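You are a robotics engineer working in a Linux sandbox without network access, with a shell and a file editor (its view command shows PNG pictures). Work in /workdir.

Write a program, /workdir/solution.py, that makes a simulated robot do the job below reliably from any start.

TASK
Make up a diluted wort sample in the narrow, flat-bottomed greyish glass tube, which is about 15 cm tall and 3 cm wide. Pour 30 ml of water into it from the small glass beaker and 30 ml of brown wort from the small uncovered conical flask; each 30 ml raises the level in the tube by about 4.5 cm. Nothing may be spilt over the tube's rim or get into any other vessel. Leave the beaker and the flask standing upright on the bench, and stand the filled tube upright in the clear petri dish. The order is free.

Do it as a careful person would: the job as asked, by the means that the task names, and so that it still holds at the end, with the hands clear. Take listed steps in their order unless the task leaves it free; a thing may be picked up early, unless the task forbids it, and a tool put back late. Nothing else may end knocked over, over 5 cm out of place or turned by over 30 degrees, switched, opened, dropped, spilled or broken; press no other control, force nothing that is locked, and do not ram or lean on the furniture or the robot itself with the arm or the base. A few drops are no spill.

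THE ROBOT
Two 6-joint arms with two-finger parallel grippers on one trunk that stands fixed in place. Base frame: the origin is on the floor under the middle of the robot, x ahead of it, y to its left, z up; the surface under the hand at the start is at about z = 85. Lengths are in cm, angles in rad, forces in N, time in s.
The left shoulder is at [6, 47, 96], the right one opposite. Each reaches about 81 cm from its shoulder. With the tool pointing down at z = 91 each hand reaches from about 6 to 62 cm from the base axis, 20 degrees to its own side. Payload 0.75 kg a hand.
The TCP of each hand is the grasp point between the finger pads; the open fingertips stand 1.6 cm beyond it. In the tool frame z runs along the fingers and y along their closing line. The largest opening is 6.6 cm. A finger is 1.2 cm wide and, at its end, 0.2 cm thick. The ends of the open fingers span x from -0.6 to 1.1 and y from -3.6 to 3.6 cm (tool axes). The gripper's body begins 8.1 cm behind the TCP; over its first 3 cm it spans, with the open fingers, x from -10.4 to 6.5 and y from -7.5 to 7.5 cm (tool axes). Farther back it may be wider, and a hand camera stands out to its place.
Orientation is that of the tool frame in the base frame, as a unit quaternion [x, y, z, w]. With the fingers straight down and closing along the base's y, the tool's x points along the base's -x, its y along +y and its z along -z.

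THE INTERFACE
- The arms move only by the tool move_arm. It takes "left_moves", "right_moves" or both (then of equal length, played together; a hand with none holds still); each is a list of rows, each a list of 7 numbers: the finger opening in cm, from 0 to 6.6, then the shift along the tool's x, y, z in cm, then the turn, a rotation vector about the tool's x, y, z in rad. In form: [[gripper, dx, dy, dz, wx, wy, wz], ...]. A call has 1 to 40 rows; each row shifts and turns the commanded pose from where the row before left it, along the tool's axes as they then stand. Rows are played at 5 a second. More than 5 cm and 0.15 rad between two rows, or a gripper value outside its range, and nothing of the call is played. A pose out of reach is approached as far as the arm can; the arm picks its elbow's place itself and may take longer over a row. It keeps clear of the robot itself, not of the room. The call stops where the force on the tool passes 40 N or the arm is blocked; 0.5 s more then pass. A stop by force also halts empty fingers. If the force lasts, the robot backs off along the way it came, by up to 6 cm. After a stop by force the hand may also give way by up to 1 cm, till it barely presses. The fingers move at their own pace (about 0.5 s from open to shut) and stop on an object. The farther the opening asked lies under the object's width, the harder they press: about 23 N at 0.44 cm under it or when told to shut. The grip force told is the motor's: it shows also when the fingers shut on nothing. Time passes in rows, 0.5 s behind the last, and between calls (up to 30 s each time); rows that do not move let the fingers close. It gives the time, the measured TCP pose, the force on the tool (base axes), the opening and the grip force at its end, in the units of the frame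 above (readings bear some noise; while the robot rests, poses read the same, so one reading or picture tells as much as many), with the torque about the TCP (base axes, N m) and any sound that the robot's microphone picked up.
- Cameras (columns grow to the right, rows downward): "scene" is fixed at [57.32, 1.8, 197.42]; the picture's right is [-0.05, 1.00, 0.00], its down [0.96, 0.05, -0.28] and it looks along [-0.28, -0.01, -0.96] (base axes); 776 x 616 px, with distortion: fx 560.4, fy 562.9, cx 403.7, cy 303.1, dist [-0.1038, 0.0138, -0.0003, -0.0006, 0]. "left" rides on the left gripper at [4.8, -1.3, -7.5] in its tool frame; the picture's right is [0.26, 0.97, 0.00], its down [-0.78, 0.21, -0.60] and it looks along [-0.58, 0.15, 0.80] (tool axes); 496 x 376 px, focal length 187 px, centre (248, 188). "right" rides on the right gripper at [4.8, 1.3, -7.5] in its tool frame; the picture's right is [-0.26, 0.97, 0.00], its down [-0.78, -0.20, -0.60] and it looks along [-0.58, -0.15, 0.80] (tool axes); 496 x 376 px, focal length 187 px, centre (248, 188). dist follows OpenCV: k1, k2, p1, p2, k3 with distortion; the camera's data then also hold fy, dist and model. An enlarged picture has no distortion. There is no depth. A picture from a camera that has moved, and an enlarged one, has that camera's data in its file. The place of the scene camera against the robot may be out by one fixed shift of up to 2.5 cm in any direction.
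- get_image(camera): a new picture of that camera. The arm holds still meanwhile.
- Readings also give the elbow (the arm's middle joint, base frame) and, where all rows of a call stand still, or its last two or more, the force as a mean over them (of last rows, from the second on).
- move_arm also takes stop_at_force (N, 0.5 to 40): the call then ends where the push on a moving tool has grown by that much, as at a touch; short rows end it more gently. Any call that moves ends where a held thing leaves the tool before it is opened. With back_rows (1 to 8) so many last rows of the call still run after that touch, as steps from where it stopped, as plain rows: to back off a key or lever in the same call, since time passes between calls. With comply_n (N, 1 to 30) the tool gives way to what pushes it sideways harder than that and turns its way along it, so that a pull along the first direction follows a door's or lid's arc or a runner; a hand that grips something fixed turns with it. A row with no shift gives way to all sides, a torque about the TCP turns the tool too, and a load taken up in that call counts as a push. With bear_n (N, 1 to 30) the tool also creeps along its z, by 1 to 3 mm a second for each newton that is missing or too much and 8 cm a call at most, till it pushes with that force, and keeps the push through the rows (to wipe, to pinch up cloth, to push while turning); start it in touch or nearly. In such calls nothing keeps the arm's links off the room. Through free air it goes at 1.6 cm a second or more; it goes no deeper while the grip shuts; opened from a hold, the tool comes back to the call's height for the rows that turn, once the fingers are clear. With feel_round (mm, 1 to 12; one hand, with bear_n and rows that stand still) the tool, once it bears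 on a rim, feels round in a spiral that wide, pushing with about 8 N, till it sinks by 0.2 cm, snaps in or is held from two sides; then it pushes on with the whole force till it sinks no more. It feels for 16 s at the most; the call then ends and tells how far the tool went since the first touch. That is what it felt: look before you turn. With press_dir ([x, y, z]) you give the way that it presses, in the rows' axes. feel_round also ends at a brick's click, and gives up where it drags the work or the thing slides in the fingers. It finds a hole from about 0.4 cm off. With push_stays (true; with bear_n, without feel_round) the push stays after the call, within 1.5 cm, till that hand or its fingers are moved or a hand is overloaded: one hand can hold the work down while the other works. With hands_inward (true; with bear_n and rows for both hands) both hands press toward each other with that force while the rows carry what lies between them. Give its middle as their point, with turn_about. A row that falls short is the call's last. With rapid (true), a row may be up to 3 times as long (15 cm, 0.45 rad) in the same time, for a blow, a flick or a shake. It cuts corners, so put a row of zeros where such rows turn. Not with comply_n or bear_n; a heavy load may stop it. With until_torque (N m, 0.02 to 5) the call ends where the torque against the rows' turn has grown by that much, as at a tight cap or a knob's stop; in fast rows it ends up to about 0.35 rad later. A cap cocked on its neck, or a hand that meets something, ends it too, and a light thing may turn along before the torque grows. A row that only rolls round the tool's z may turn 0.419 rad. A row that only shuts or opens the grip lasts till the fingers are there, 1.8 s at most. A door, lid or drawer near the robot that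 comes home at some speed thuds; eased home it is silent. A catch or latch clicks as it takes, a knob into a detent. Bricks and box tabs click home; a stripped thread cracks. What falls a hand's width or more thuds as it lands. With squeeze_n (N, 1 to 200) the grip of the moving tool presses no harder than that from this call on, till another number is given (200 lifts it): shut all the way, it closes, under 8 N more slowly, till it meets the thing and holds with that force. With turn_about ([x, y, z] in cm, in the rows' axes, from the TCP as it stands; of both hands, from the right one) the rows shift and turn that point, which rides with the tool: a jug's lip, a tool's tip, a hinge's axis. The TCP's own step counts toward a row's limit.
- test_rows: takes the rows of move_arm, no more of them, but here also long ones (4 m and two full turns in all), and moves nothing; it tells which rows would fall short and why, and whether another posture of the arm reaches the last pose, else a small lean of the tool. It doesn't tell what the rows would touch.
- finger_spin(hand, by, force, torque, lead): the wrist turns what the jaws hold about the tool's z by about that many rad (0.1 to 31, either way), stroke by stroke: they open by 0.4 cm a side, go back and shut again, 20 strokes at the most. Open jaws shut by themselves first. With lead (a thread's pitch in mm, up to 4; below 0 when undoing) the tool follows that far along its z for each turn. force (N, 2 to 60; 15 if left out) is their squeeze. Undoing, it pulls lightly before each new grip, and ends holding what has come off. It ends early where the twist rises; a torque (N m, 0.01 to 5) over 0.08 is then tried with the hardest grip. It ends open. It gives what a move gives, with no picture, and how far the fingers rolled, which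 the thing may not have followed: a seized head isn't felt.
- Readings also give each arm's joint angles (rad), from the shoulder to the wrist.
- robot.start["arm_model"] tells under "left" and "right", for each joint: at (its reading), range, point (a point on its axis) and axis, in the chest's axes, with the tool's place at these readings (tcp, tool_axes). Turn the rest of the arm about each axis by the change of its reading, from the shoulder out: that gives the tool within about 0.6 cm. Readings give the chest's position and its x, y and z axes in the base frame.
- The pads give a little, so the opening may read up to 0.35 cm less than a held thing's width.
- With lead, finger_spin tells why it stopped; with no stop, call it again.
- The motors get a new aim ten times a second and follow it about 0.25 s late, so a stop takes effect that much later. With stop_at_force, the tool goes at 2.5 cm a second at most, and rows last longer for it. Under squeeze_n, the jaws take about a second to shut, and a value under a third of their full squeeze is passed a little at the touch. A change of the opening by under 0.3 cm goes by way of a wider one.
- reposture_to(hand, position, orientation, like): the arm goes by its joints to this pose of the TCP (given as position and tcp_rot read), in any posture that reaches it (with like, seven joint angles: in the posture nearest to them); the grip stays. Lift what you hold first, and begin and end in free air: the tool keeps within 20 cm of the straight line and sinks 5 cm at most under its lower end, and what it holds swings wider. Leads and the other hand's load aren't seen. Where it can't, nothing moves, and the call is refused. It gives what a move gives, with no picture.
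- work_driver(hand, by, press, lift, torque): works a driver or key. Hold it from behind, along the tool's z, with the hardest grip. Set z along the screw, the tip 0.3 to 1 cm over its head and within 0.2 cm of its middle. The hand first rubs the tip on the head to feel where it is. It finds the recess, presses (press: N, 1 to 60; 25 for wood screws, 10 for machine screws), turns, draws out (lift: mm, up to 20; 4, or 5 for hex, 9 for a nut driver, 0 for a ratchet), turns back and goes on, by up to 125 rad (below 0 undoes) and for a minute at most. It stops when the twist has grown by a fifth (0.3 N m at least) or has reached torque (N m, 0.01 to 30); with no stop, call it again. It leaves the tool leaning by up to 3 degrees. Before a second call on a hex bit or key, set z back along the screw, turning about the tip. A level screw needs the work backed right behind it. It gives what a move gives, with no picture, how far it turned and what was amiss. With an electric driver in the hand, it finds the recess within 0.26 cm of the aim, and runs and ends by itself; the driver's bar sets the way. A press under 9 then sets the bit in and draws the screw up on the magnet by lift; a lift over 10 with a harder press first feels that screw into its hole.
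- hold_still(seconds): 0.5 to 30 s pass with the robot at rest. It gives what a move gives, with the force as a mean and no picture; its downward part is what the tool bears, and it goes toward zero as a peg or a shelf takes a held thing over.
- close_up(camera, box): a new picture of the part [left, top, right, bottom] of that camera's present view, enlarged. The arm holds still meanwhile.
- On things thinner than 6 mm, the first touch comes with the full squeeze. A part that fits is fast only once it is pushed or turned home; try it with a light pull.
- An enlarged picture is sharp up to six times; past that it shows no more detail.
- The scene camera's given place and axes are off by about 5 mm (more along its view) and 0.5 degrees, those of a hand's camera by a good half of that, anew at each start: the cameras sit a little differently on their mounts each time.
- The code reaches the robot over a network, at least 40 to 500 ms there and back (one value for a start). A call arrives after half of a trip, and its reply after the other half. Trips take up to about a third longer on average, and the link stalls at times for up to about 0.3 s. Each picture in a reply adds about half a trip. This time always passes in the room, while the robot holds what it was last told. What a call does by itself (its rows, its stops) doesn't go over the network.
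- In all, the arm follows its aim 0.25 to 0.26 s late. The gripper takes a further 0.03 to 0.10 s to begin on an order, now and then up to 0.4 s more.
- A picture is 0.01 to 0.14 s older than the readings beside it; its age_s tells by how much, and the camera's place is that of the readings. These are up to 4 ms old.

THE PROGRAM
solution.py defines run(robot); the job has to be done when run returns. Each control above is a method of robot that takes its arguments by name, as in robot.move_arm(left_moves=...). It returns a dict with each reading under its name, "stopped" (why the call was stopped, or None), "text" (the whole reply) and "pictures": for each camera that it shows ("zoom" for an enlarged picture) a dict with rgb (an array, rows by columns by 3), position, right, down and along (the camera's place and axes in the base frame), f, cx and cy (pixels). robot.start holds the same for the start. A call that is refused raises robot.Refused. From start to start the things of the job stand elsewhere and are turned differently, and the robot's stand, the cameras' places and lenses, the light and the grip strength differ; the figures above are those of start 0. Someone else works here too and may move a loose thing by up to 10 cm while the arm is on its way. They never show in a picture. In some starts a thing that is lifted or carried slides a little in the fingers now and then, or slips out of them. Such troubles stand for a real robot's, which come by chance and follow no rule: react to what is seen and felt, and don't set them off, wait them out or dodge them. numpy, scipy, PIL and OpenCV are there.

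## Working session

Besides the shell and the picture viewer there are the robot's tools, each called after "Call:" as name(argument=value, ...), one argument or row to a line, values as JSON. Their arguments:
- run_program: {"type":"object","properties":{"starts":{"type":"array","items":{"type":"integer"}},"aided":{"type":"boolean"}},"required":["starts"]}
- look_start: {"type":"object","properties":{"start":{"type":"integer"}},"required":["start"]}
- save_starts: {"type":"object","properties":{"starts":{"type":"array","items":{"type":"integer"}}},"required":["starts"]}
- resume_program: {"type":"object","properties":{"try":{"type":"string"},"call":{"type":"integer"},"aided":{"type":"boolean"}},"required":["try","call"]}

Start 0 reads:
clock: 0.0
left_position: [30.07, 47.01, 115.81]
left_tcp_rot: [-0.002, 1.0, 0.0, -0.004]
left_contact_force: [-0.6, 0.1, -0.6]
left_wrist_torque: [0.0, -0.03, -0.02]
left_grip_width: 6.59
left_gripper_force: 0.0
left_joint angles: [0.0, -0.335, 0.0, 1.585, 0.0, 1.901, 0.003]
left_elbow: [1.7, 47.0, 126.3]
right_position: [30.07, -47.04, 115.81]
right_tcp_rot: [0.002, 1.0, -0.001, -0.003]
right_contact_force: [1.2, -0.3, 0.2]
right_wrist_torque: [-0.03, -0.02, 0.03]
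right_grip_width: 6.59
right_gripper_force: 0.1
right_joint angles: [0.0, -0.335, 0.0, 1.583, -0.002, 1.901, 0.002]
right_elbow: [1.8, -47.0, 126.3]
chest position: [-0.0, 0.0, 95.99]
chest axes: [[1.0, 0.0, 0.0], [0.0, 1.0, 0.0], [0.0, 0.0, 1.0]]
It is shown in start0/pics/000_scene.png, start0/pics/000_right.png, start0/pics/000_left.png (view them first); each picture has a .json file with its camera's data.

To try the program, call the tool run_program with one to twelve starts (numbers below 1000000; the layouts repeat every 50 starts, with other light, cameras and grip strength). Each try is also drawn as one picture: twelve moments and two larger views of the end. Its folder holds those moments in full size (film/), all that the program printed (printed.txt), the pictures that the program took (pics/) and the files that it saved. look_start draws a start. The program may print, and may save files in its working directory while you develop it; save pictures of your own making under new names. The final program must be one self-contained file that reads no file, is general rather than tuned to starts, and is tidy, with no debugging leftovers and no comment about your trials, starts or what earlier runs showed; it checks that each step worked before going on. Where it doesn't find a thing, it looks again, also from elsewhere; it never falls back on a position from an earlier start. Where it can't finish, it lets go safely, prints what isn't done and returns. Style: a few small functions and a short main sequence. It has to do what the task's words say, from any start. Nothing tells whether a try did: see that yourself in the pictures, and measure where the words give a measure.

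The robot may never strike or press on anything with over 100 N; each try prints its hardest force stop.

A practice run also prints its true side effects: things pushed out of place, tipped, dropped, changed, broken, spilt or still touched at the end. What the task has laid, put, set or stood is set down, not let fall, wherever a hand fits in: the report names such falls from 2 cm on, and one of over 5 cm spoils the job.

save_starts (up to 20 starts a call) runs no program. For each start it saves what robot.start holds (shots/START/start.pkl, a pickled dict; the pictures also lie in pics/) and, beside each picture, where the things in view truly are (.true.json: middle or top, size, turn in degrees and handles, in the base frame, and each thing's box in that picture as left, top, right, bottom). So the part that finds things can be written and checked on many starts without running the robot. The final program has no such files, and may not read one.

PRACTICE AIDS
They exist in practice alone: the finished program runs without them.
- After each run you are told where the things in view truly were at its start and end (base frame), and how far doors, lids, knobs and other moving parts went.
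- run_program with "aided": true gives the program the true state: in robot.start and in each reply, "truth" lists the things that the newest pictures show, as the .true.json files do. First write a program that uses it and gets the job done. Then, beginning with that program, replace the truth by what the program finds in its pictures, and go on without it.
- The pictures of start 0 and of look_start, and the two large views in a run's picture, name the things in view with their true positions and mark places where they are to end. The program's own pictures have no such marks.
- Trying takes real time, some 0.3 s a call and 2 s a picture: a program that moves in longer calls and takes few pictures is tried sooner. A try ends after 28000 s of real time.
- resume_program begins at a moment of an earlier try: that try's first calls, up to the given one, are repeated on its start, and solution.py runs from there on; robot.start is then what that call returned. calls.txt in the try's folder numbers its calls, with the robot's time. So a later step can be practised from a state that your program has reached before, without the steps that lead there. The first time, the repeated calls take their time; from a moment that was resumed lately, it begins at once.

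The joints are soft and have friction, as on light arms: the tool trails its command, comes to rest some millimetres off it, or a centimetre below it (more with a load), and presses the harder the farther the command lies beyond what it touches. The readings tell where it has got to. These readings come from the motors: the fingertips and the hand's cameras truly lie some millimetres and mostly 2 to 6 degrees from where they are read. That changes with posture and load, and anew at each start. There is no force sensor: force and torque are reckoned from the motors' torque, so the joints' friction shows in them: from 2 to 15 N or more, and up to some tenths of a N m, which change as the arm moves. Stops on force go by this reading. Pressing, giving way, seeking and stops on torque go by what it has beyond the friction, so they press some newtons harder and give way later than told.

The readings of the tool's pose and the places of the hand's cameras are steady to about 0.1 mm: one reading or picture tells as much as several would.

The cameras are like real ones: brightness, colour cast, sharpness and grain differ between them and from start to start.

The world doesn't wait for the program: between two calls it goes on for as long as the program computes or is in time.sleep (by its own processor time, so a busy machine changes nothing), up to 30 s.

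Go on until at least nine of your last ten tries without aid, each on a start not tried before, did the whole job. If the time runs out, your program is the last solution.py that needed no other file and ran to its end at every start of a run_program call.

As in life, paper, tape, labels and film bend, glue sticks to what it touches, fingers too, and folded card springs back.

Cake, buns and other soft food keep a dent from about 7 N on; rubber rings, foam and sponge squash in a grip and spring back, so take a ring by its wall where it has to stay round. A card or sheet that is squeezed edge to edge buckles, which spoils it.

```bash
cd /workdir; ls -laR . | head -50; cat start0/pics/*.json; nproc; python3 -c "import cv2, scipy, numpy; print(cv2.__version__, scipy.__version__, numpy.__version__)"
```

```text
.:
total 16
drwxr-xr-x  4 agent agent 4096 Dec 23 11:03 .
drwxr-xr-x 22 root  root  4096 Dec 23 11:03 ..
drwxr-xr-x  2 agent agent 4096 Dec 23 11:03 pics
drwxr-xr-x  3 agent agent 4096 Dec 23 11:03 start0

./pics:
total 8
drwxr-xr-x 2 agent agent 4096 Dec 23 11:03 .
drwxr-xr-x 4 agent agent 4096 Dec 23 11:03 ..

./start0:
total 12
drwxr-xr-x 3 agent agent 4096 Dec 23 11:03 .
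drwxr-xr-x 4 agent agent 4096 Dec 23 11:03 ..
drwxr-xr-x 2 agent agent 4096 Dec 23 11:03 pics

./start0/pics:
total 1408
drwxr-xr-x 2 agent agent   4096 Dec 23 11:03 .
drwxr-xr-x 3 agent agent   4096 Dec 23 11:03 ..
-rw-r--r-- 1 agent agent    195 Jan  1  1970 000_left.json
-rw-r--r-- 1 agent agent 339322 Jan  1  1970 000_left.png
-rw-r--r-- 1 agent agent    197 Jan  1  1970 000_right.json
-rw-r--r-- 1 agent agent 247328 Jan  1  1970 000_right.png
-rw-r--r-- 1 agent agent    271 Jan  1  1970 000_scene.json
-rw-r--r-- 1 agent agent 829772 Jan  1  1970 000_scene.png
{"position": [25.19, 45.82, 123.35], "right": [-0.2593, 0.9658, 0.0017], "down": [0.7786, 0.208, 0.5922], "along": [0.5715, 0.1549, -0.8058], "f": 186.9, "cx": 248.0, "cy": 188.0, "age_s": 0.023}{"position": [25.2, -45.72, 123.3], "right": [0.2592, 0.9658, -0.0028], "down": [0.7785, -0.2072, 0.5925], "along": [0.5716, -0.1558, -0.8056], "f": 186.9, "cx": 248.0, "cy": 188.0, "age_s": 0.052}{"position": [57.32, 1.8, 197.42], "right": [-0.047, 0.9989, 0.0], "down": [0.9586, 0.0451, -0.281], "along": [-0.2807, -0.0132, -0.9597], "f": 560.4, "cx": 403.7, "cy": 303.1, "fy": 562.9, "dist": [-0.1038, 0.0138, -0.0003, -0.0006, 0], "model": "radial", "age_s": 0.12}2
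4.12.0 1.16.1 2.3.5
```

View /workdir/start0/pics/000_scene.png

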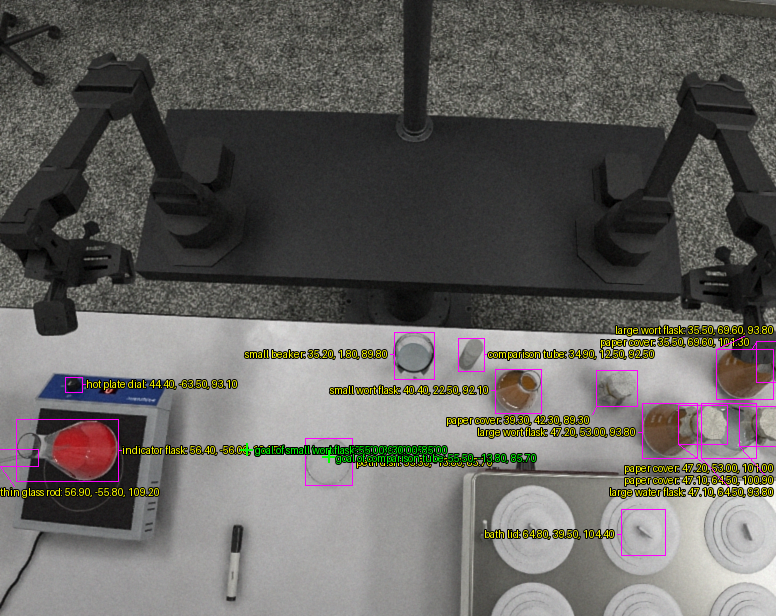

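View /workdir/start0/pics/000_right.png

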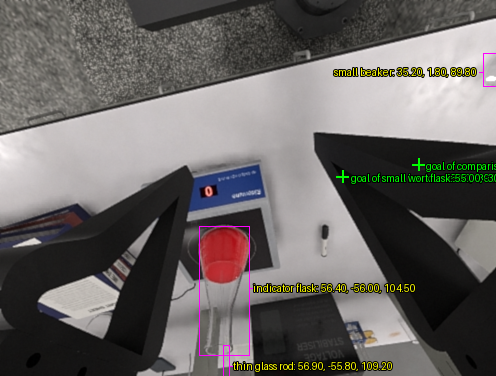

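View /workdir/start0/pics/000_left.png

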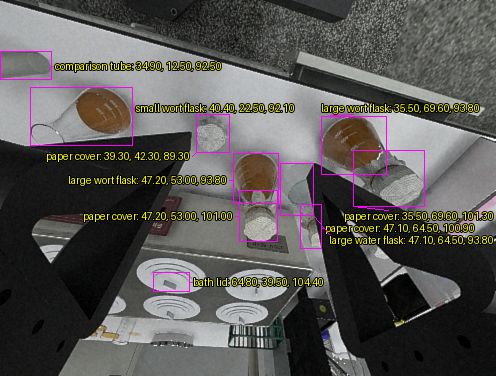

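Call:
save_starts(
  starts=[0,1,2,3,4,5,6,7,8,9,10,11,12,13,14,15,16,17,18,19],
)

```text
shots/0: start.pkl, pics/000_scene.true.json, pics/000_right.true.json, pics/000_left.true.json
shots/1: start.pkl, pics/000_scene.true.json, pics/000_right.true.json, pics/000_left.true.json
shots/2: start.pkl, pics/000_scene.true.json, pics/000_right.true.json, pics/000_left.true.json
shots/3: start.pkl, pics/000_scene.true.json, pics/000_right.true.json, pics/000_left.true.json
shots/4: start.pkl, pics/000_scene.true.json, pics/000_right.true.json, pics/000_left.true.json
shots/5: start.pkl, pics/000_scene.true.json, pics/000_right.true.json, pics/000_left.true.json
shots/6: start.pkl, pics/000_scene.true.json, pics/000_right.true.json, pics/000_left.true.json
shots/7: start.pkl, pics/000_scene.true.json, pics/000_right.true.json, pics/000_left.true.json
shots/8: start.pkl, pics/000_scene.true.json, pics/000_right.true.json, pics/000_left.true.json
shots/9: start.pkl, pics/000_scene.true.json, pics/000_right.true.json, pics/000_left.true.json
shots/10: start.pkl, pics/000_scene.true.json, pics/000_right.true.json, pics/000_left.true.json
shots/11: start.pkl, pics/000_scene.true.json, pics/000_right.true.json, pics/000_left.true.json
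shots/12: start.pkl, pics/000_scene.true.json, pics/000_right.true.json, pics/000_left.true.json
shots/13: start.pkl, pics/000_scene.true.json, pics/000_right.true.json, pics/000_left.true.json
shots/14: start.pkl, pics/000_scene.true.json, pics/000_right.true.json, pics/000_left.true.json
shots/15: start.pkl, pics/000_scene.true.json, pics/000_right.true.json, pics/000_left.true.json
shots/16: start.pkl, pics/000_scene.true.json, pics/000_right.true.json, pics/000_left.true.json
shots/17: start.pkl, pics/000_scene.true.json, pics/000_right.true.json, pics/000_left.true.json
shots/18: start.pkl, pics/000_scene.true.json, pics/000_right.true.json, pics/000_left.true.json
shots/19: start.pkl, pics/000_scene.true.json, pics/000_right.true.json, pics/000_left.true.json
```

```bash
cd /workdir; ls shots/0 shots/0/pics; cat shots/0/pics/000_scene.true.json; python3 -c "
import pickle
d=pickle.load(open('shots/0/start.pkl','rb'))
for k,v in d.items():
    if k=='pictures':
        for c,p in v.items(): print(c,{a:(b if a!='rgb' else b.shape) for a,b in p.items()})
    else: print(k,v)
"
```

```text
shots/0:
pics
start.pkl

shots/0/pics:
000_left.json
000_left.png
000_left.true.json
000_right.json
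000_right.png
000_right.true.json
000_scene.json
000_scene.png
000_scene.true.json
{"time_s": 0.0, "things": [{"name": "small beaker", "centre": [35.2, 1.8, 89.8], "size": [7.7, 7.5, 9.6], "yaw": 123.0, "tilt": 0, "foot_top_z": [85.0, 94.6], "box": [394, 332, 434, 379]}, {"name": "comparison tube", "centre": [34.9, 12.5, 92.5], "size": [3.2, 3.2, 15.0], "yaw": -115.0, "tilt": 0, "foot_top_z": [85.0, 100.0], "box": [458, 338, 484, 371]}, {"name": "culture bench", "top": [55.0, -30.0, 85.0], "size": [50.0, 250.0], "yaw": -180.0}, {"name": "small wort flask", "centre": [40.4, 22.5, 92.1], "size": [8.5, 8.5, 14.2], "yaw": 70.0, "tilt": 0, "foot_top_z": [85.0, 99.2], "box": [495, 369, 541, 413]}, {"name": "petri dish", "centre": [55.5, -13.8, 85.7], "size": [8.8, 8.8, 1.4], "yaw": -137.0, "tilt": 0, "foot_top_z": [85.0, 86.4], "box": [305, 438, 352, 485]}, {"name": "paper cover", "centre": [47.2, 53.0, 101.0], "size": [5.0, 5.0, 4.9], "yaw": -177.0, "tilt": 0, "foot_top_z": [98.6, 103.5], "box": [678, 405, 727, 444]}, {"name": "paper cover", "centre": [35.5, 69.6, 101.3], "size": [5.0, 5.0, 5.4], "yaw": -177.0, "tilt": 0, "foot_top_z": [98.6, 104.0], "box": [756, 341, 807, 382]}, {"name": "paper cover", "centre": [39.3, 42.3, 89.3], "size": [4.7, 4.7, 5.0], "yaw": 180.0, "tilt": 10, "foot_top_z": [86.3, 92.4], "box": [596, 370, 637, 406]}, {"name": "paper cover", "centre": [47.1, 64.5, 100.9], "size": [5.0, 5.0, 4.6], "yaw": -155.0, "tilt": 0, "foot_top_z": [98.6, 103.2], "box": [739, 406, 789, 446]}, {"name": "thin glass rod", "centre": [56.9, -55.8, 109.2], "size": [0.5, 0.5, 28.0], "yaw": 180.0, "tilt": 10, "foot_top_z": [95.3, 123.1], "box": [-9, 449, 38, 466]}, {"name": "large wort flask", "centre": [47.2, 53.0, 93.8], "size": [10.5, 10.5, 17.6], "yaw": -177.0, "tilt": 0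, "foot_top_z": [85.0, 102.6], "box": [642, 403, 697, 458]}, {"name": "indicator flask", "centre": [56.4, -56.0, 104.5], "size": [10.5, 10.5, 19.0], "yaw": 180.0, "tilt": 0, "foot_top_z": [95.0, 114.0], "box": [16, 419, 118, 481]}, {"name": "hot plate dial", "centre": [44.4, -63.5, 93.1], "handles": [[44.2, -63.5, 93.3]], "moves": "turns", "axis": [0.6, 0.0, -0.8], "pivot": [44.8, -63.5, 92.5], "now": 0.0, "shut_open": [0.0, 270.0], "box": [65, 377, 82, 392]}, {"name": "large wort flask", "centre": [35.5, 69.6, 93.8], "size": [10.5, 10.5, 17.6], "yaw": -177.0, "tilt": 0, "foot_top_z": [85.0, 102.6], "box": [716, 349, 773, 399]}, {"name": "large water flask", "centre": [47.1, 64.5, 93.8], "size": [10.5, 10.5, 17.6], "yaw": -155.0, "tilt": 0, "foot_top_z": [85.0, 102.6], "box": [701, 403, 756, 458]}, {"name": "bath lid", "centre": [64.8, 39.5, 104.4], "size": [6.8, 6.8, 1.9], "yaw": -126.0, "tilt": 0, "foot_top_z": [103.5, 105.4], "box": [621, 509, 665, 555]}]}stopped None
text clock: 0.0
left_position: [30.07, 47.01, 115.81]
left_tcp_rot: [-0.002, 1.0, 0.0, -0.004]
left_contact_force: [-0.6, 0.1, -0.6]
left_wrist_torque: [0.0, -0.03, -0.02]
left_grip_width: 6.59
left_gripper_force: 0.0
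left_joint angles: [0.0, -0.335, 0.0, 1.585, 0.0, 1.901, 0.003]
left_elbow: [1.7, 47.0, 126.3]
right_position: [30.07, -47.04, 115.81]
right_tcp_rot: [0.002, 1.0, -0.001, -0.003]
right_contact_force: [1.2, -0.3, 0.2]
right_wrist_torque: [-0.03, -0.02, 0.03]
right_grip_width: 6.59
right_gripper_force: 0.1
right_joint angles: [0.0, -0.335, 0.0, 1.583, -0.002, 1.901, 0.002]
right_elbow: [1.8, -47.0, 126.3]
chest position: [-0.0, 0.0, 95.99]
chest axes: [[1.0, 0.0, 0.0], [0.0, 1.0, 0.0], [0.0, 0.0, 1.0]]
clock 0.0
left_position [30.07, 47.01, 115.81]
left_tcp_rot [-0.002, 1.0, 0.0, -0.004]
left_contact_force [-0.6, 0.1, -0.6]
left_wrist_torque [0.0, -0.03, -0.02]
left_grip_width 6.59
left_gripper_force 0.0
left_joint angles [0.0, -0.335, 0.0, 1.585, 0.0, 1.901, 0.003]
left_elbow [1.7, 47.0, 126.3]
right_position [30.07, -47.04, 115.81]
right_tcp_rot [0.002, 1.0, -0.001, -0.003]
right_contact_force [1.2, -0.3, 0.2]
right_wrist_torque [-0.03, -0.02, 0.03]
right_grip_width 6.59
right_gripper_force 0.1
right_joint angles [0.0, -0.335, 0.0, 1.583, -0.002, 1.901, 0.002]
right_elbow [1.8, -47.0, 126.3]
chest position [-0.0, 0.0, 95.99]
chest axes [[1.0, 0.0, 0.0], [0.0, 1.0, 0.0], [0.0, 0.0, 1.0]]
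scene {'position': array([ 57.32,   1.8 , 197.42]), 'right': array([-0.047 ,  0.9989,  0.    ]), 'down': array([ 0.9586,  0.0451, -0.281 ]), 'along': array([-0.2807, -0.0132, -0.9597]), 'f': 560.4, 'cx': 403.7, 'cy': 303.1, 'fy': 562.9, 'dist': array([-0.1038,  0.0138, -0.0003, -0.0006,  0.    ]), 'model': 'radial', 'age_s': 0.12, 'rgb': (616, 776, 3)}
right {'position': array([ 25.2 , -45.72, 123.3 ]), 'right': array([ 0.2592,  0.9658, -0.0028]), 'down': array([ 0.7785, -0.2072,  0.5925]), 'along': array([ 0.5716, -0.1558, -0.8056]), 'f': 186.9, 'cx': 248.0, 'cy': 188.0, 'age_s': 0.052, 'rgb': (376, 496, 3)}
left {'position': array([ 25.19,  45.82, 123.35]), 'right': array([-0.2593,  0.9658,  0.0017]), 'down': array([0.7786, 0.208 , 0.5922]), 'along': array([ 0.5715,  0.1549, -0.8058]), 'f': 186.9, 'cx': 248.0, 'cy': 188.0, 'age_s': 0.023, 'rgb': (376, 496, 3)}
arm_model {'left': {'at': [-0.0007, -0.33563, 0.0, 1.58441, 0.0007, 1.90084, 0.00279], 'range': [[-3.05433, 3.05433], [-1.81514, 1.22173], [0.0, 0.0], [0.03491, 3.10669], [-3.05433, 3.05433], [-1.8326, 2.19911], [-3.05433, 3.05433]], 'point': [[6.0, 47.0, -4.8], [6.0, 47.0, 0.0], [6.0, 47.0, 0.0], [1.74, 47.0, 30.29], [20.71, 47.01, 36.62], [30.2, 47.02, 39.78], [30.12, 47.01, 29.31]], 'axis': [[0.0, 0.0, -1.0], [-0.0006, 1.0, 0.0], [0.0, 0.0, 0.0], [-0.0006, 1.0, 0.0], [-0.9486, -0.0006, -0.3164], [-0.0004, 1.0, -0.0006], [0.0081, 0.0006, 1.0]], 'slides': [False, False, False, False, False, False, False], 'tcp': [30.05, 47.0, 19.81], 'tool_axes': [[-1.0, -0.0039, 0.0073], [-0.0039, 1.0, -0.0006], [-0.0073, -0.0006, -1.0]]}, 'right': {'at': [0.0007, -0.33493, 0.0, 1.58354, -0.00244, 1.90084, 0.00209], 'range': [[-3.05433, 3.05433], [-1.81514, 1.22173], [0.0, 0.0], [0.03491, 3.10669], [-3.05433, 3.05433], [-1.8326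, 2.19911], [-3.05433, 3.05433]], 'point': [[6.0, -47.0, -4.81], [6.0, -47.0, 0.0], [6.0, -47.0, 0.0], [1.76, -47.0, 30.29], [20.73, -46.99, 36.62], [30.22, -46.98, 39.79], [30.14, -47.01, 29.32]], 'axis': [[0.0, 0.0, 1.0], [-0.0007, 1.0, 0.0], [0.0, 0.0, 0.0], [-0.0007, 1.0, 0.0], [0.9485, 0.0006, 0.3166], [0.0001, 1.0, -0.0024], [-0.0078, -0.0024, -1.0]], 'slides': [False, False, False, False, False, False, False], 'tcp': [30.07, -47.03, 19.82], 'tool_axes': [[-1.0, 0.003, 0.007], [0.003, 1.0, -0.0024], [-0.007, -0.0024, -1.0]]}}
```

Call:
save_starts(
  starts=[20,21,22,23,24,25,26,27,28,29,30,31,32,33,34,35,36,37,38,39],
)

```text
shots/20: start.pkl, pics/000_scene.true.json, pics/000_right.true.json, pics/000_left.true.json
shots/21: start.pkl, pics/000_scene.true.json, pics/000_right.true.json, pics/000_left.true.json
shots/22: start.pkl, pics/000_scene.true.json, pics/000_right.true.json, pics/000_left.true.json
shots/23: start.pkl, pics/000_scene.true.json, pics/000_right.true.json, pics/000_left.true.json
shots/24: start.pkl, pics/000_scene.true.json, pics/000_right.true.json, pics/000_left.true.json
shots/25: start.pkl, pics/000_scene.true.json, pics/000_right.true.json, pics/000_left.true.json
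shots/26: start.pkl, pics/000_scene.true.json, pics/000_right.true.json, pics/000_left.true.json
shots/27: start.pkl, pics/000_scene.true.json, pics/000_right.true.json, pics/000_left.true.json
shots/28: start.pkl, pics/000_scene.true.json, pics/000_right.true.json, pics/000_left.true.json
shots/29: start.pkl, pics/000_scene.true.json, pics/000_right.true.json, pics/000_left.true.json
shots/30: start.pkl, pics/000_scene.true.json, pics/000_right.true.json, pics/000_left.true.json
shots/31: start.pkl, pics/000_scene.true.json, pics/000_right.true.json, pics/000_left.true.json
shots/32: start.pkl, pics/000_scene.true.json, pics/000_right.true.json, pics/000_left.true.json
shots/33: start.pkl, pics/000_scene.true.json, pics/000_right.true.json, pics/000_left.true.json
shots/34: start.pkl, pics/000_scene.true.json, pics/000_right.true.json, pics/000_left.true.json
shots/35: start.pkl, pics/000_scene.true.json, pics/000_right.true.json, pics/000_left.true.json
shots/36: start.pkl, pics/000_scene.true.json, pics/000_right.true.json, pics/000_left.true.json
shots/37: start.pkl, pics/000_scene.true.json, pics/000_right.true.json, pics/000_left.true.json
shots/38: start.pkl, pics/000_scene.true.json, pics/000_right.true.json, pics/000_left.true.json
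shots/39: start.pkl, pics/000_scene.true.json, pics/000_right.true.json, pics/000_left.true.json
```

```bash
cd /workdir; cat > tab.py <<'E'
import json,pickle,glob,os
for s in sorted(int(x) for x in os.listdir('shots')):
    t=json.load(open(f'shots/{s}/pics/000_scene.true.json'))['things']
    d=pickle.load(open(f'shots/{s}/start.pkl','rb'))
    o=f'{s:3d} '
    for n in ['small beaker','comparison tube','small wort flask','petri dish']:
        x=[a for a in t if a['name']==n]
        o+= f"{n[-6:]} {x[0]['centre']} {x[0]['size']} {x[0]['yaw']:.0f} | " if x else f'{n} none |'
    print(o, d['pictures']['scene']['position'])
E
python3 tab.py
python3 -c "
from PIL import Image
W=Image.new('RGB',(776*2,316*6))
for i in range(12):
    W.paste(Image.open(f'shots/{i}/pics/000_scene.png').crop((0,300,776,616)),(776*(i%2),316*(i//2)))
W.save('m.png')
"
```

```text
  0 beaker [35.2, 1.8, 89.8] [7.7, 7.5, 9.6] 123 | n tube [34.9, 12.5, 92.5] [3.2, 3.2, 15.0] -115 |  flask [40.4, 22.5, 92.1] [8.5, 8.5, 14.2] 70 | i dish [55.5, -13.8, 85.7] [8.8, 8.8, 1.4] -137 |  [ 57.32   1.8  197.42]
  1 beaker [37.3, -5.4, 89.8] [7.7, 7.5, 9.6] -11 | n tube [48.1, 7.6, 92.5] [3.2, 3.2, 15.0] 161 |  flask [45.7, 17.9, 92.1] [8.5, 8.5, 14.2] -92 | i dish [61.4, -0.5, 85.7] [8.8, 8.8, 1.4] 84 |  [ 56.53  22.35 198.49]
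  2 beaker [37.9, 3.0, 89.8] [7.7, 7.5, 9.6] 160 | n tube [40.7, 20.2, 92.5] [3.2, 3.2, 15.0] -129 |  flask [48.6, 40.3, 92.1] [8.5, 8.5, 14.2] -89 | i dish [53.9, 3.2, 85.7] [8.8, 8.8, 1.4] -132 |  [ 28.98  29.18 196.01]
  3 beaker [40.0, -10.7, 89.8] [7.7, 7.5, 9.6] 31 | n tube [33.6, 17.5, 92.5] [3.2, 3.2, 15.0] 168 |  flask [45.4, 21.8, 92.1] [8.5, 8.5, 14.2] -98 | i dish [54.9, 4.9, 85.7] [8.8, 8.8, 1.4] 89 |  [ 26.72  33.56 193.17]
  4 beaker [46.3, -6.4, 89.8] [7.7, 7.5, 9.6] 60 | n tube [39.2, 6.6, 92.5] [3.2, 3.2, 15.0] 19 |  flask [41.5, 18.7, 92.1] [8.5, 8.5, 14.2] 167 | i dish [58.9, -11.4, 85.7] [8.8, 8.8, 1.4] 19 |  [ 59.47  -1.65 197.02]
  5 beaker [46.1, -6.6, 89.8] [7.7, 7.5, 9.6] 102 | n tube [38.5, 19.5, 92.5] [3.2, 3.2, 15.0] 173 |  flask [46.1, 34.4, 92.1] [8.5, 8.5, 14.2] 98 | i dish [69.5, 8.7, 85.7] [8.8, 8.8, 1.4] -85 |  [ 31.53  26.16 192.01]
  6 beaker [35.1, -6.0, 89.8] [7.7, 7.5, 9.6] -151 | n tube [51.0, 2.7, 92.5] [3.2, 3.2, 15.0] -19 |  flask [44.1, 13.5, 92.1] [8.5, 8.5, 14.2] -92 | i dish [65.6, -15.3, 85.7] [8.8, 8.8, 1.4] 163 |  [ 49.47  -8.27 200.36]
  7 beaker [38.4, -5.9, 89.8] [7.7, 7.5, 9.6] -15 | n tube [50.5, 18.3, 92.5] [3.2, 3.2, 15.0] -122 |  flask [37.2, 28.7, 92.1] [8.5, 8.5, 14.2] 98 | i dish [69.8, -9.6, 85.7] [8.8, 8.8, 1.4] 46 |  [ 55.31   9.54 200.77]
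  8 beaker [40.0, -11.8, 89.8] [7.7, 7.5, 9.6] -41 | n tube [44.9, 10.5, 92.5] [3.2, 3.2, 15.0] 17 |  flask [48.0, 26.1, 92.1] [8.5, 8.5, 14.2] 82 | i dish [55.8, -2.0, 85.7] [8.8, 8.8, 1.4] 84 |  [ 34.14  -4.77 199.19]
  9 beaker [36.6, -8.6, 89.8] [7.7, 7.5, 9.6] -150 | n tube [51.5, 7.0, 92.5] [3.2, 3.2, 15.0] 124 |  flask [46.9, 20.7, 92.1] [8.5, 8.5, 14.2] -84 | i dish [54.4, -15.8, 85.7] [8.8, 8.8, 1.4] -63 |  [ 62.11   4.97 196.98]
 10 beaker [50.8, 4.0, 89.8] [7.7, 7.5, 9.6] 169 | n tube [53.0, 17.6, 92.5] [3.2, 3.2, 15.0] 15 |  flask [44.0, 36.4, 92.1] [8.5, 8.5, 14.2] 24 | i dish [70.0, 10.1, 85.7] [8.8, 8.8, 1.4] 176 |  [ 55.42  24.32 199.22]
 11 beaker [40.2, -4.2, 89.8] [7.7, 7.5, 9.6] -92 | n tube [44.1, 11.6, 92.5] [3.2, 3.2, 15.0] 87 |  flask [44.7, 29.4, 92.1] [8.5, 8.5, 14.2] -145 | i dish [70.3, -13.6, 85.7] [8.8, 8.8, 1.4] 128 |  [ 40.13  -4.37 202.03]
 12 beaker [35.5, -3.6, 89.8] [7.7, 7.5, 9.6] 9 | n tube [50.0, 18.0, 92.5] [3.2, 3.2, 15.0] -96 |  flask [41.8, 32.6, 92.1] [8.5, 8.5, 14.2] 71 | i dish [58.3, -3.6, 85.7] [8.8, 8.8, 1.4] 49 |  [ 32.79  25.49 196.59]
 13 beaker [34.7, -7.6, 89.8] [7.7, 7.5, 9.6] 28 | n tube [46.6, 3.5, 92.5] [3.2, 3.2, 15.0] -48 |  flask [45.0, 19.4, 92.1] [8.5, 8.5, 14.2] 125 | i dish [64.7, -22.1, 85.7] [8.8, 8.8, 1.4] -112 |  [ 61.67 -13.75 194.56]
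 14 beaker [54.9, 0.6, 89.8] [7.7, 7.5, 9.6] 63 | n tube [34.8, 17.5, 92.5] [3.2, 3.2, 15.0] -138 |  flask [37.7, 32.6, 92.1] [8.5, 8.5, 14.2] -26 | i dish [59.6, -17.3, 85.7] [8.8, 8.8, 1.4] 21 |  [ 22.21  16.18 197.48]
 15 beaker [45.8, -5.3, 89.8] [7.7, 7.5, 9.6] -176 | n tube [42.7, 11.2, 92.5] [3.2, 3.2, 15.0] 111 |  flask [42.9, 31.9, 92.1] [8.5, 8.5, 14.2] 169 | i dish [60.5, -1.0, 85.7] [8.8, 8.8, 1.4] -175 |  [ 59.33  11.17 194.39]
 16 beaker [36.0, 29.8, 89.8] [7.7, 7.5, 9.6] 118 | n tube [38.4, 57.1, 92.5] [3.2, 3.2, 15.0] -105 |  flask [32.5, 66.4, 92.1] [8.5, 8.5, 14.2] -133 | i dish [62.9, 37.4, 85.7] [8.8, 8.8, 1.4] 65 |  [ 52.39  30.12 211.6 ]
 17 beaker [39.1, 8.0, 89.8] [7.7, 7.5, 9.6] 0 | n tube [47.1, 14.2, 92.5] [3.2, 3.2, 15.0] -28 |  flask [47.2, 25.5, 92.1] [8.5, 8.5, 14.2] -65 | i dish [46.4, -12.5, 85.7] [8.8, 8.8, 1.4] -103 |  [ 44.51  -3.82 199.24]
 18 beaker [35.1, -4.1, 89.8] [7.7, 7.5, 9.6] -114 | n tube [52.2, 18.0, 92.5] [3.2, 3.2, 15.0] -70 |  flask [47.1, 31.1, 92.1] [8.5, 8.5, 14.2] -130 | i dish [48.0, -9.8, 85.7] [8.8, 8.8, 1.4] 114 |  [ 33.45   7.44 199.7 ]
 19 beaker [47.8, -8.3, 89.8] [7.7, 7.5, 9.6] 39 | n tube [52.2, 3.6, 92.5] [3.2, 3.2, 15.0] 26 |  flask [43.9, 18.0, 92.1] [8.5, 8.5, 14.2] 176 | i dish [63.3, -5.3, 85.7] [8.8, 8.8, 1.4] 40 |  [ 60.1   -1.31 200.64]
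 20 beaker [36.8, -2.6, 89.8] [7.7, 7.5, 9.6] 175 | n tube [36.4, 13.9, 92.5] [3.2, 3.2, 15.0] 51 |  flask [41.3, 27.7, 92.1] [8.5, 8.5, 14.2] 124 | i dish [61.3, -7.2, 85.7] [8.8, 8.8, 1.4] -99 |  [ 47.59   9.57 199.8 ]
 21 beaker [37.3, -3.0, 89.8] [7.7, 7.5, 9.6] -73 | n tube [33.8, 8.9, 92.5] [3.2, 3.2, 15.0] 142 |  flask [42.5, 23.0, 92.1] [8.5, 8.5, 14.2] -55 | i dish [58.0, -16.5, 85.7] [8.8, 8.8, 1.4] -124 |  [  2.29  40.33 224.57]
 22 beaker [44.1, -1.7, 89.8] [7.7, 7.5, 9.6] 171 | n tube [40.4, 8.2, 92.5] [3.2, 3.2, 15.0] -130 |  flask [42.9, 20.4, 92.1] [8.5, 8.5, 14.2] 102 | i dish [61.1, -13.0, 85.7] [8.8, 8.8, 1.4] 94 |  [ 54.85  16.64 199.44]
 23 beaker [34.6, 10.3, 89.8] [7.7, 7.5, 9.6] -38 | n tube [49.6, 24.1, 92.5] [3.2, 3.2, 15.0] -82 |  flask [39.3, 35.0, 92.1] [8.5, 8.5, 14.2] -104 | i dish [67.9, 14.0, 85.7] [8.8, 8.8, 1.4] 30 |  [ 51.9   14.21 196.39]
 24 beaker [39.7, -16.3, 89.8] [7.7, 7.5, 9.6] -38 | n tube [51.5, 11.4, 92.5] [3.2, 3.2, 15.0] 109 |  flask [42.2, 14.4, 92.1] [8.5, 8.5, 14.2] 91 | i dish [55.1, -14.6, 85.7] [8.8, 8.8, 1.4] -7 |  [ 32.69  10.45 200.15]
 25 beaker [44.3, -10.6, 89.8] [7.7, 7.5, 9.6] 157 | n tube [42.5, 13.2, 92.5] [3.2, 3.2, 15.0] -2 |  flask [40.2, 22.1, 92.1] [8.5, 8.5, 14.2] -80 | i dish [54.5, 5.3, 85.7] [8.8, 8.8, 1.4] 170 |  [ 55.49  19.67 196.1 ]
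 26 beaker [31.1, -6.9, 89.8] [7.7, 7.5, 9.6] -174 | n tube [43.2, 7.2, 92.5] [3.2, 3.2, 15.0] -146 |  flask [43.9, 23.0, 92.1] [8.5, 8.5, 14.2] -161 | i dish [55.8, -21.2, 85.7] [8.8, 8.8, 1.4] -88 |  [ 32.44  -8.03 200.99]
 27 beaker [47.3, -0.8, 89.8] [7.7, 7.5, 9.6] 105 | n tube [45.8, 12.5, 92.5] [3.2, 3.2, 15.0] 68 |  flask [41.8, 22.3, 92.1] [8.5, 8.5, 14.2] 180 | i dish [60.6, -14.4, 85.7] [8.8, 8.8, 1.4] 122 |  [ 58.56   5.13 199.51]
 28 beaker [32.5, -13.5, 89.8] [7.7, 7.5, 9.6] 130 | n tube [51.5, 14.8, 92.5] [3.2, 3.2, 15.0] 168 |  flask [45.1, 25.3, 92.1] [8.5, 8.5, 14.2] 180 | i dish [64.5, -2.0, 85.7] [8.8, 8.8, 1.4] -56 |  [ 55.14   7.61 198.4 ]
 29 beaker [39.0, -5.6, 89.8] [7.7, 7.5, 9.6] -156 | n tube [34.3, 4.1, 92.5] [3.2, 3.2, 15.0] -63 |  flask [39.2, 15.5, 92.1] [8.5, 8.5, 14.2] -30 | i dish [68.3, -15.3, 85.7] [8.8, 8.8, 1.4] -106 |  [ 53.85  10.7  200.14]
 30 beaker [48.4, 14.5, 89.8] [7.7, 7.5, 9.6] 15 | n tube [37.6, 19.9, 92.5] [3.2, 3.2, 15.0] -37 |  flask [48.9, 42.4, 92.1] [8.5, 8.5, 14.2] 104 | i dish [54.6, -11.3, 85.7] [8.8, 8.8, 1.4] 7 |  [ 40.49  12.76 203.19]
 31 beaker [37.4, 2.6, 89.8] [7.7, 7.5, 9.6] 20 | n tube [51.7, 20.5, 92.5] [3.2, 3.2, 15.0] -153 |  flask [35.6, 29.2, 92.1] [8.5, 8.5, 14.2] -67 | i dish [64.3, -3.5, 85.7] [8.8, 8.8, 1.4] 44 |  [ 42.47  10.02 200.52]
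 32 beaker [42.4, -10.1, 89.8] [7.7, 7.5, 9.6] 105 | n tube [44.8, 15.6, 92.5] [3.2, 3.2, 15.0] 164 |  flask [48.0, 34.3, 92.1] [8.5, 8.5, 14.2] 89 | i dish [61.7, 5.1, 85.7] [8.8, 8.8, 1.4] 106 |  [ 62.43   4.7  199.09]
 33 beaker [36.8, -6.6, 89.8] [7.7, 7.5, 9.6] -97 | n tube [38.5, 16.9, 92.5] [3.2, 3.2, 15.0] 50 |  flask [48.7, 20.6, 92.1] [8.5, 8.5, 14.2] -106 | i dish [55.7, -2.3, 85.7] [8.8, 8.8, 1.4] -176 |  [ 20.33  -1.17 198.74]
 34 beaker [38.2, 4.2, 89.8] [7.7, 7.5, 9.6] 69 | n tube [39.9, 14.1, 92.5] [3.2, 3.2, 15.0] 148 |  flask [53.9, 43.3, 92.1] [8.5, 8.5, 14.2] -170 | i dish [69.6, 9.3, 85.7] [8.8, 8.8, 1.4] 18 |  [ 57.61   1.73 202.64]
 35 beaker [37.4, -13.9, 89.8] [7.7, 7.5, 9.6] -171 | n tube [41.6, 10.2, 92.5] [3.2, 3.2, 15.0] -163 |  flask [37.9, 26.9, 92.1] [8.5, 8.5, 14.2] -120 | i dish [56.9, -24.3, 85.7] [8.8, 8.8, 1.4] -29 |  [ 58.21  26.43 231.89]
 36 beaker [51.1, -7.7, 89.8] [7.7, 7.5, 9.6] -20 | n tube [44.5, 9.3, 92.5] [3.2, 3.2, 15.0] -19 |  flask [39.3, 22.4, 92.1] [8.5, 8.5, 14.2] -83 | i dish [64.2, 4.3, 85.7] [8.8, 8.8, 1.4] -51 |  [ 43.81  -1.58 195.89]
 37 beaker [47.9, 2.0, 89.8] [7.7, 7.5, 9.6] -161 | n tube [57.1, 14.1, 92.5] [3.2, 3.2, 15.0] 25 |  flask [53.4, 30.9, 92.1] [8.5, 8.5, 14.2] -7 | i dish [57.4, -17.0, 85.7] [8.8, 8.8, 1.4] -2 |  [ 53.18  -6.9  198.85]
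 38 beaker [33.0, -1.2, 89.8] [7.7, 7.5, 9.6] 108 | n tube [40.9, 9.3, 92.5] [3.2, 3.2, 15.0] -106 |  flask [42.4, 21.2, 92.1] [8.5, 8.5, 14.2] 114 | i dish [67.0, -12.8, 85.7] [8.8, 8.8, 1.4] 63 |  [ 48.31  -3.08 201.  ]
 39 beaker [37.6, -3.9, 89.8] [7.7, 7.5, 9.6] 75 | n tube [43.3, 13.2, 92.5] [3.2, 3.2, 15.0] -45 |  flask [37.4, 26.7, 92.1] [8.5, 8.5, 14.2] -161 | i dish [58.3, -15.7, 85.7] [8.8, 8.8, 1.4] 116 |  [ 44.03   8.51 200.17]
```

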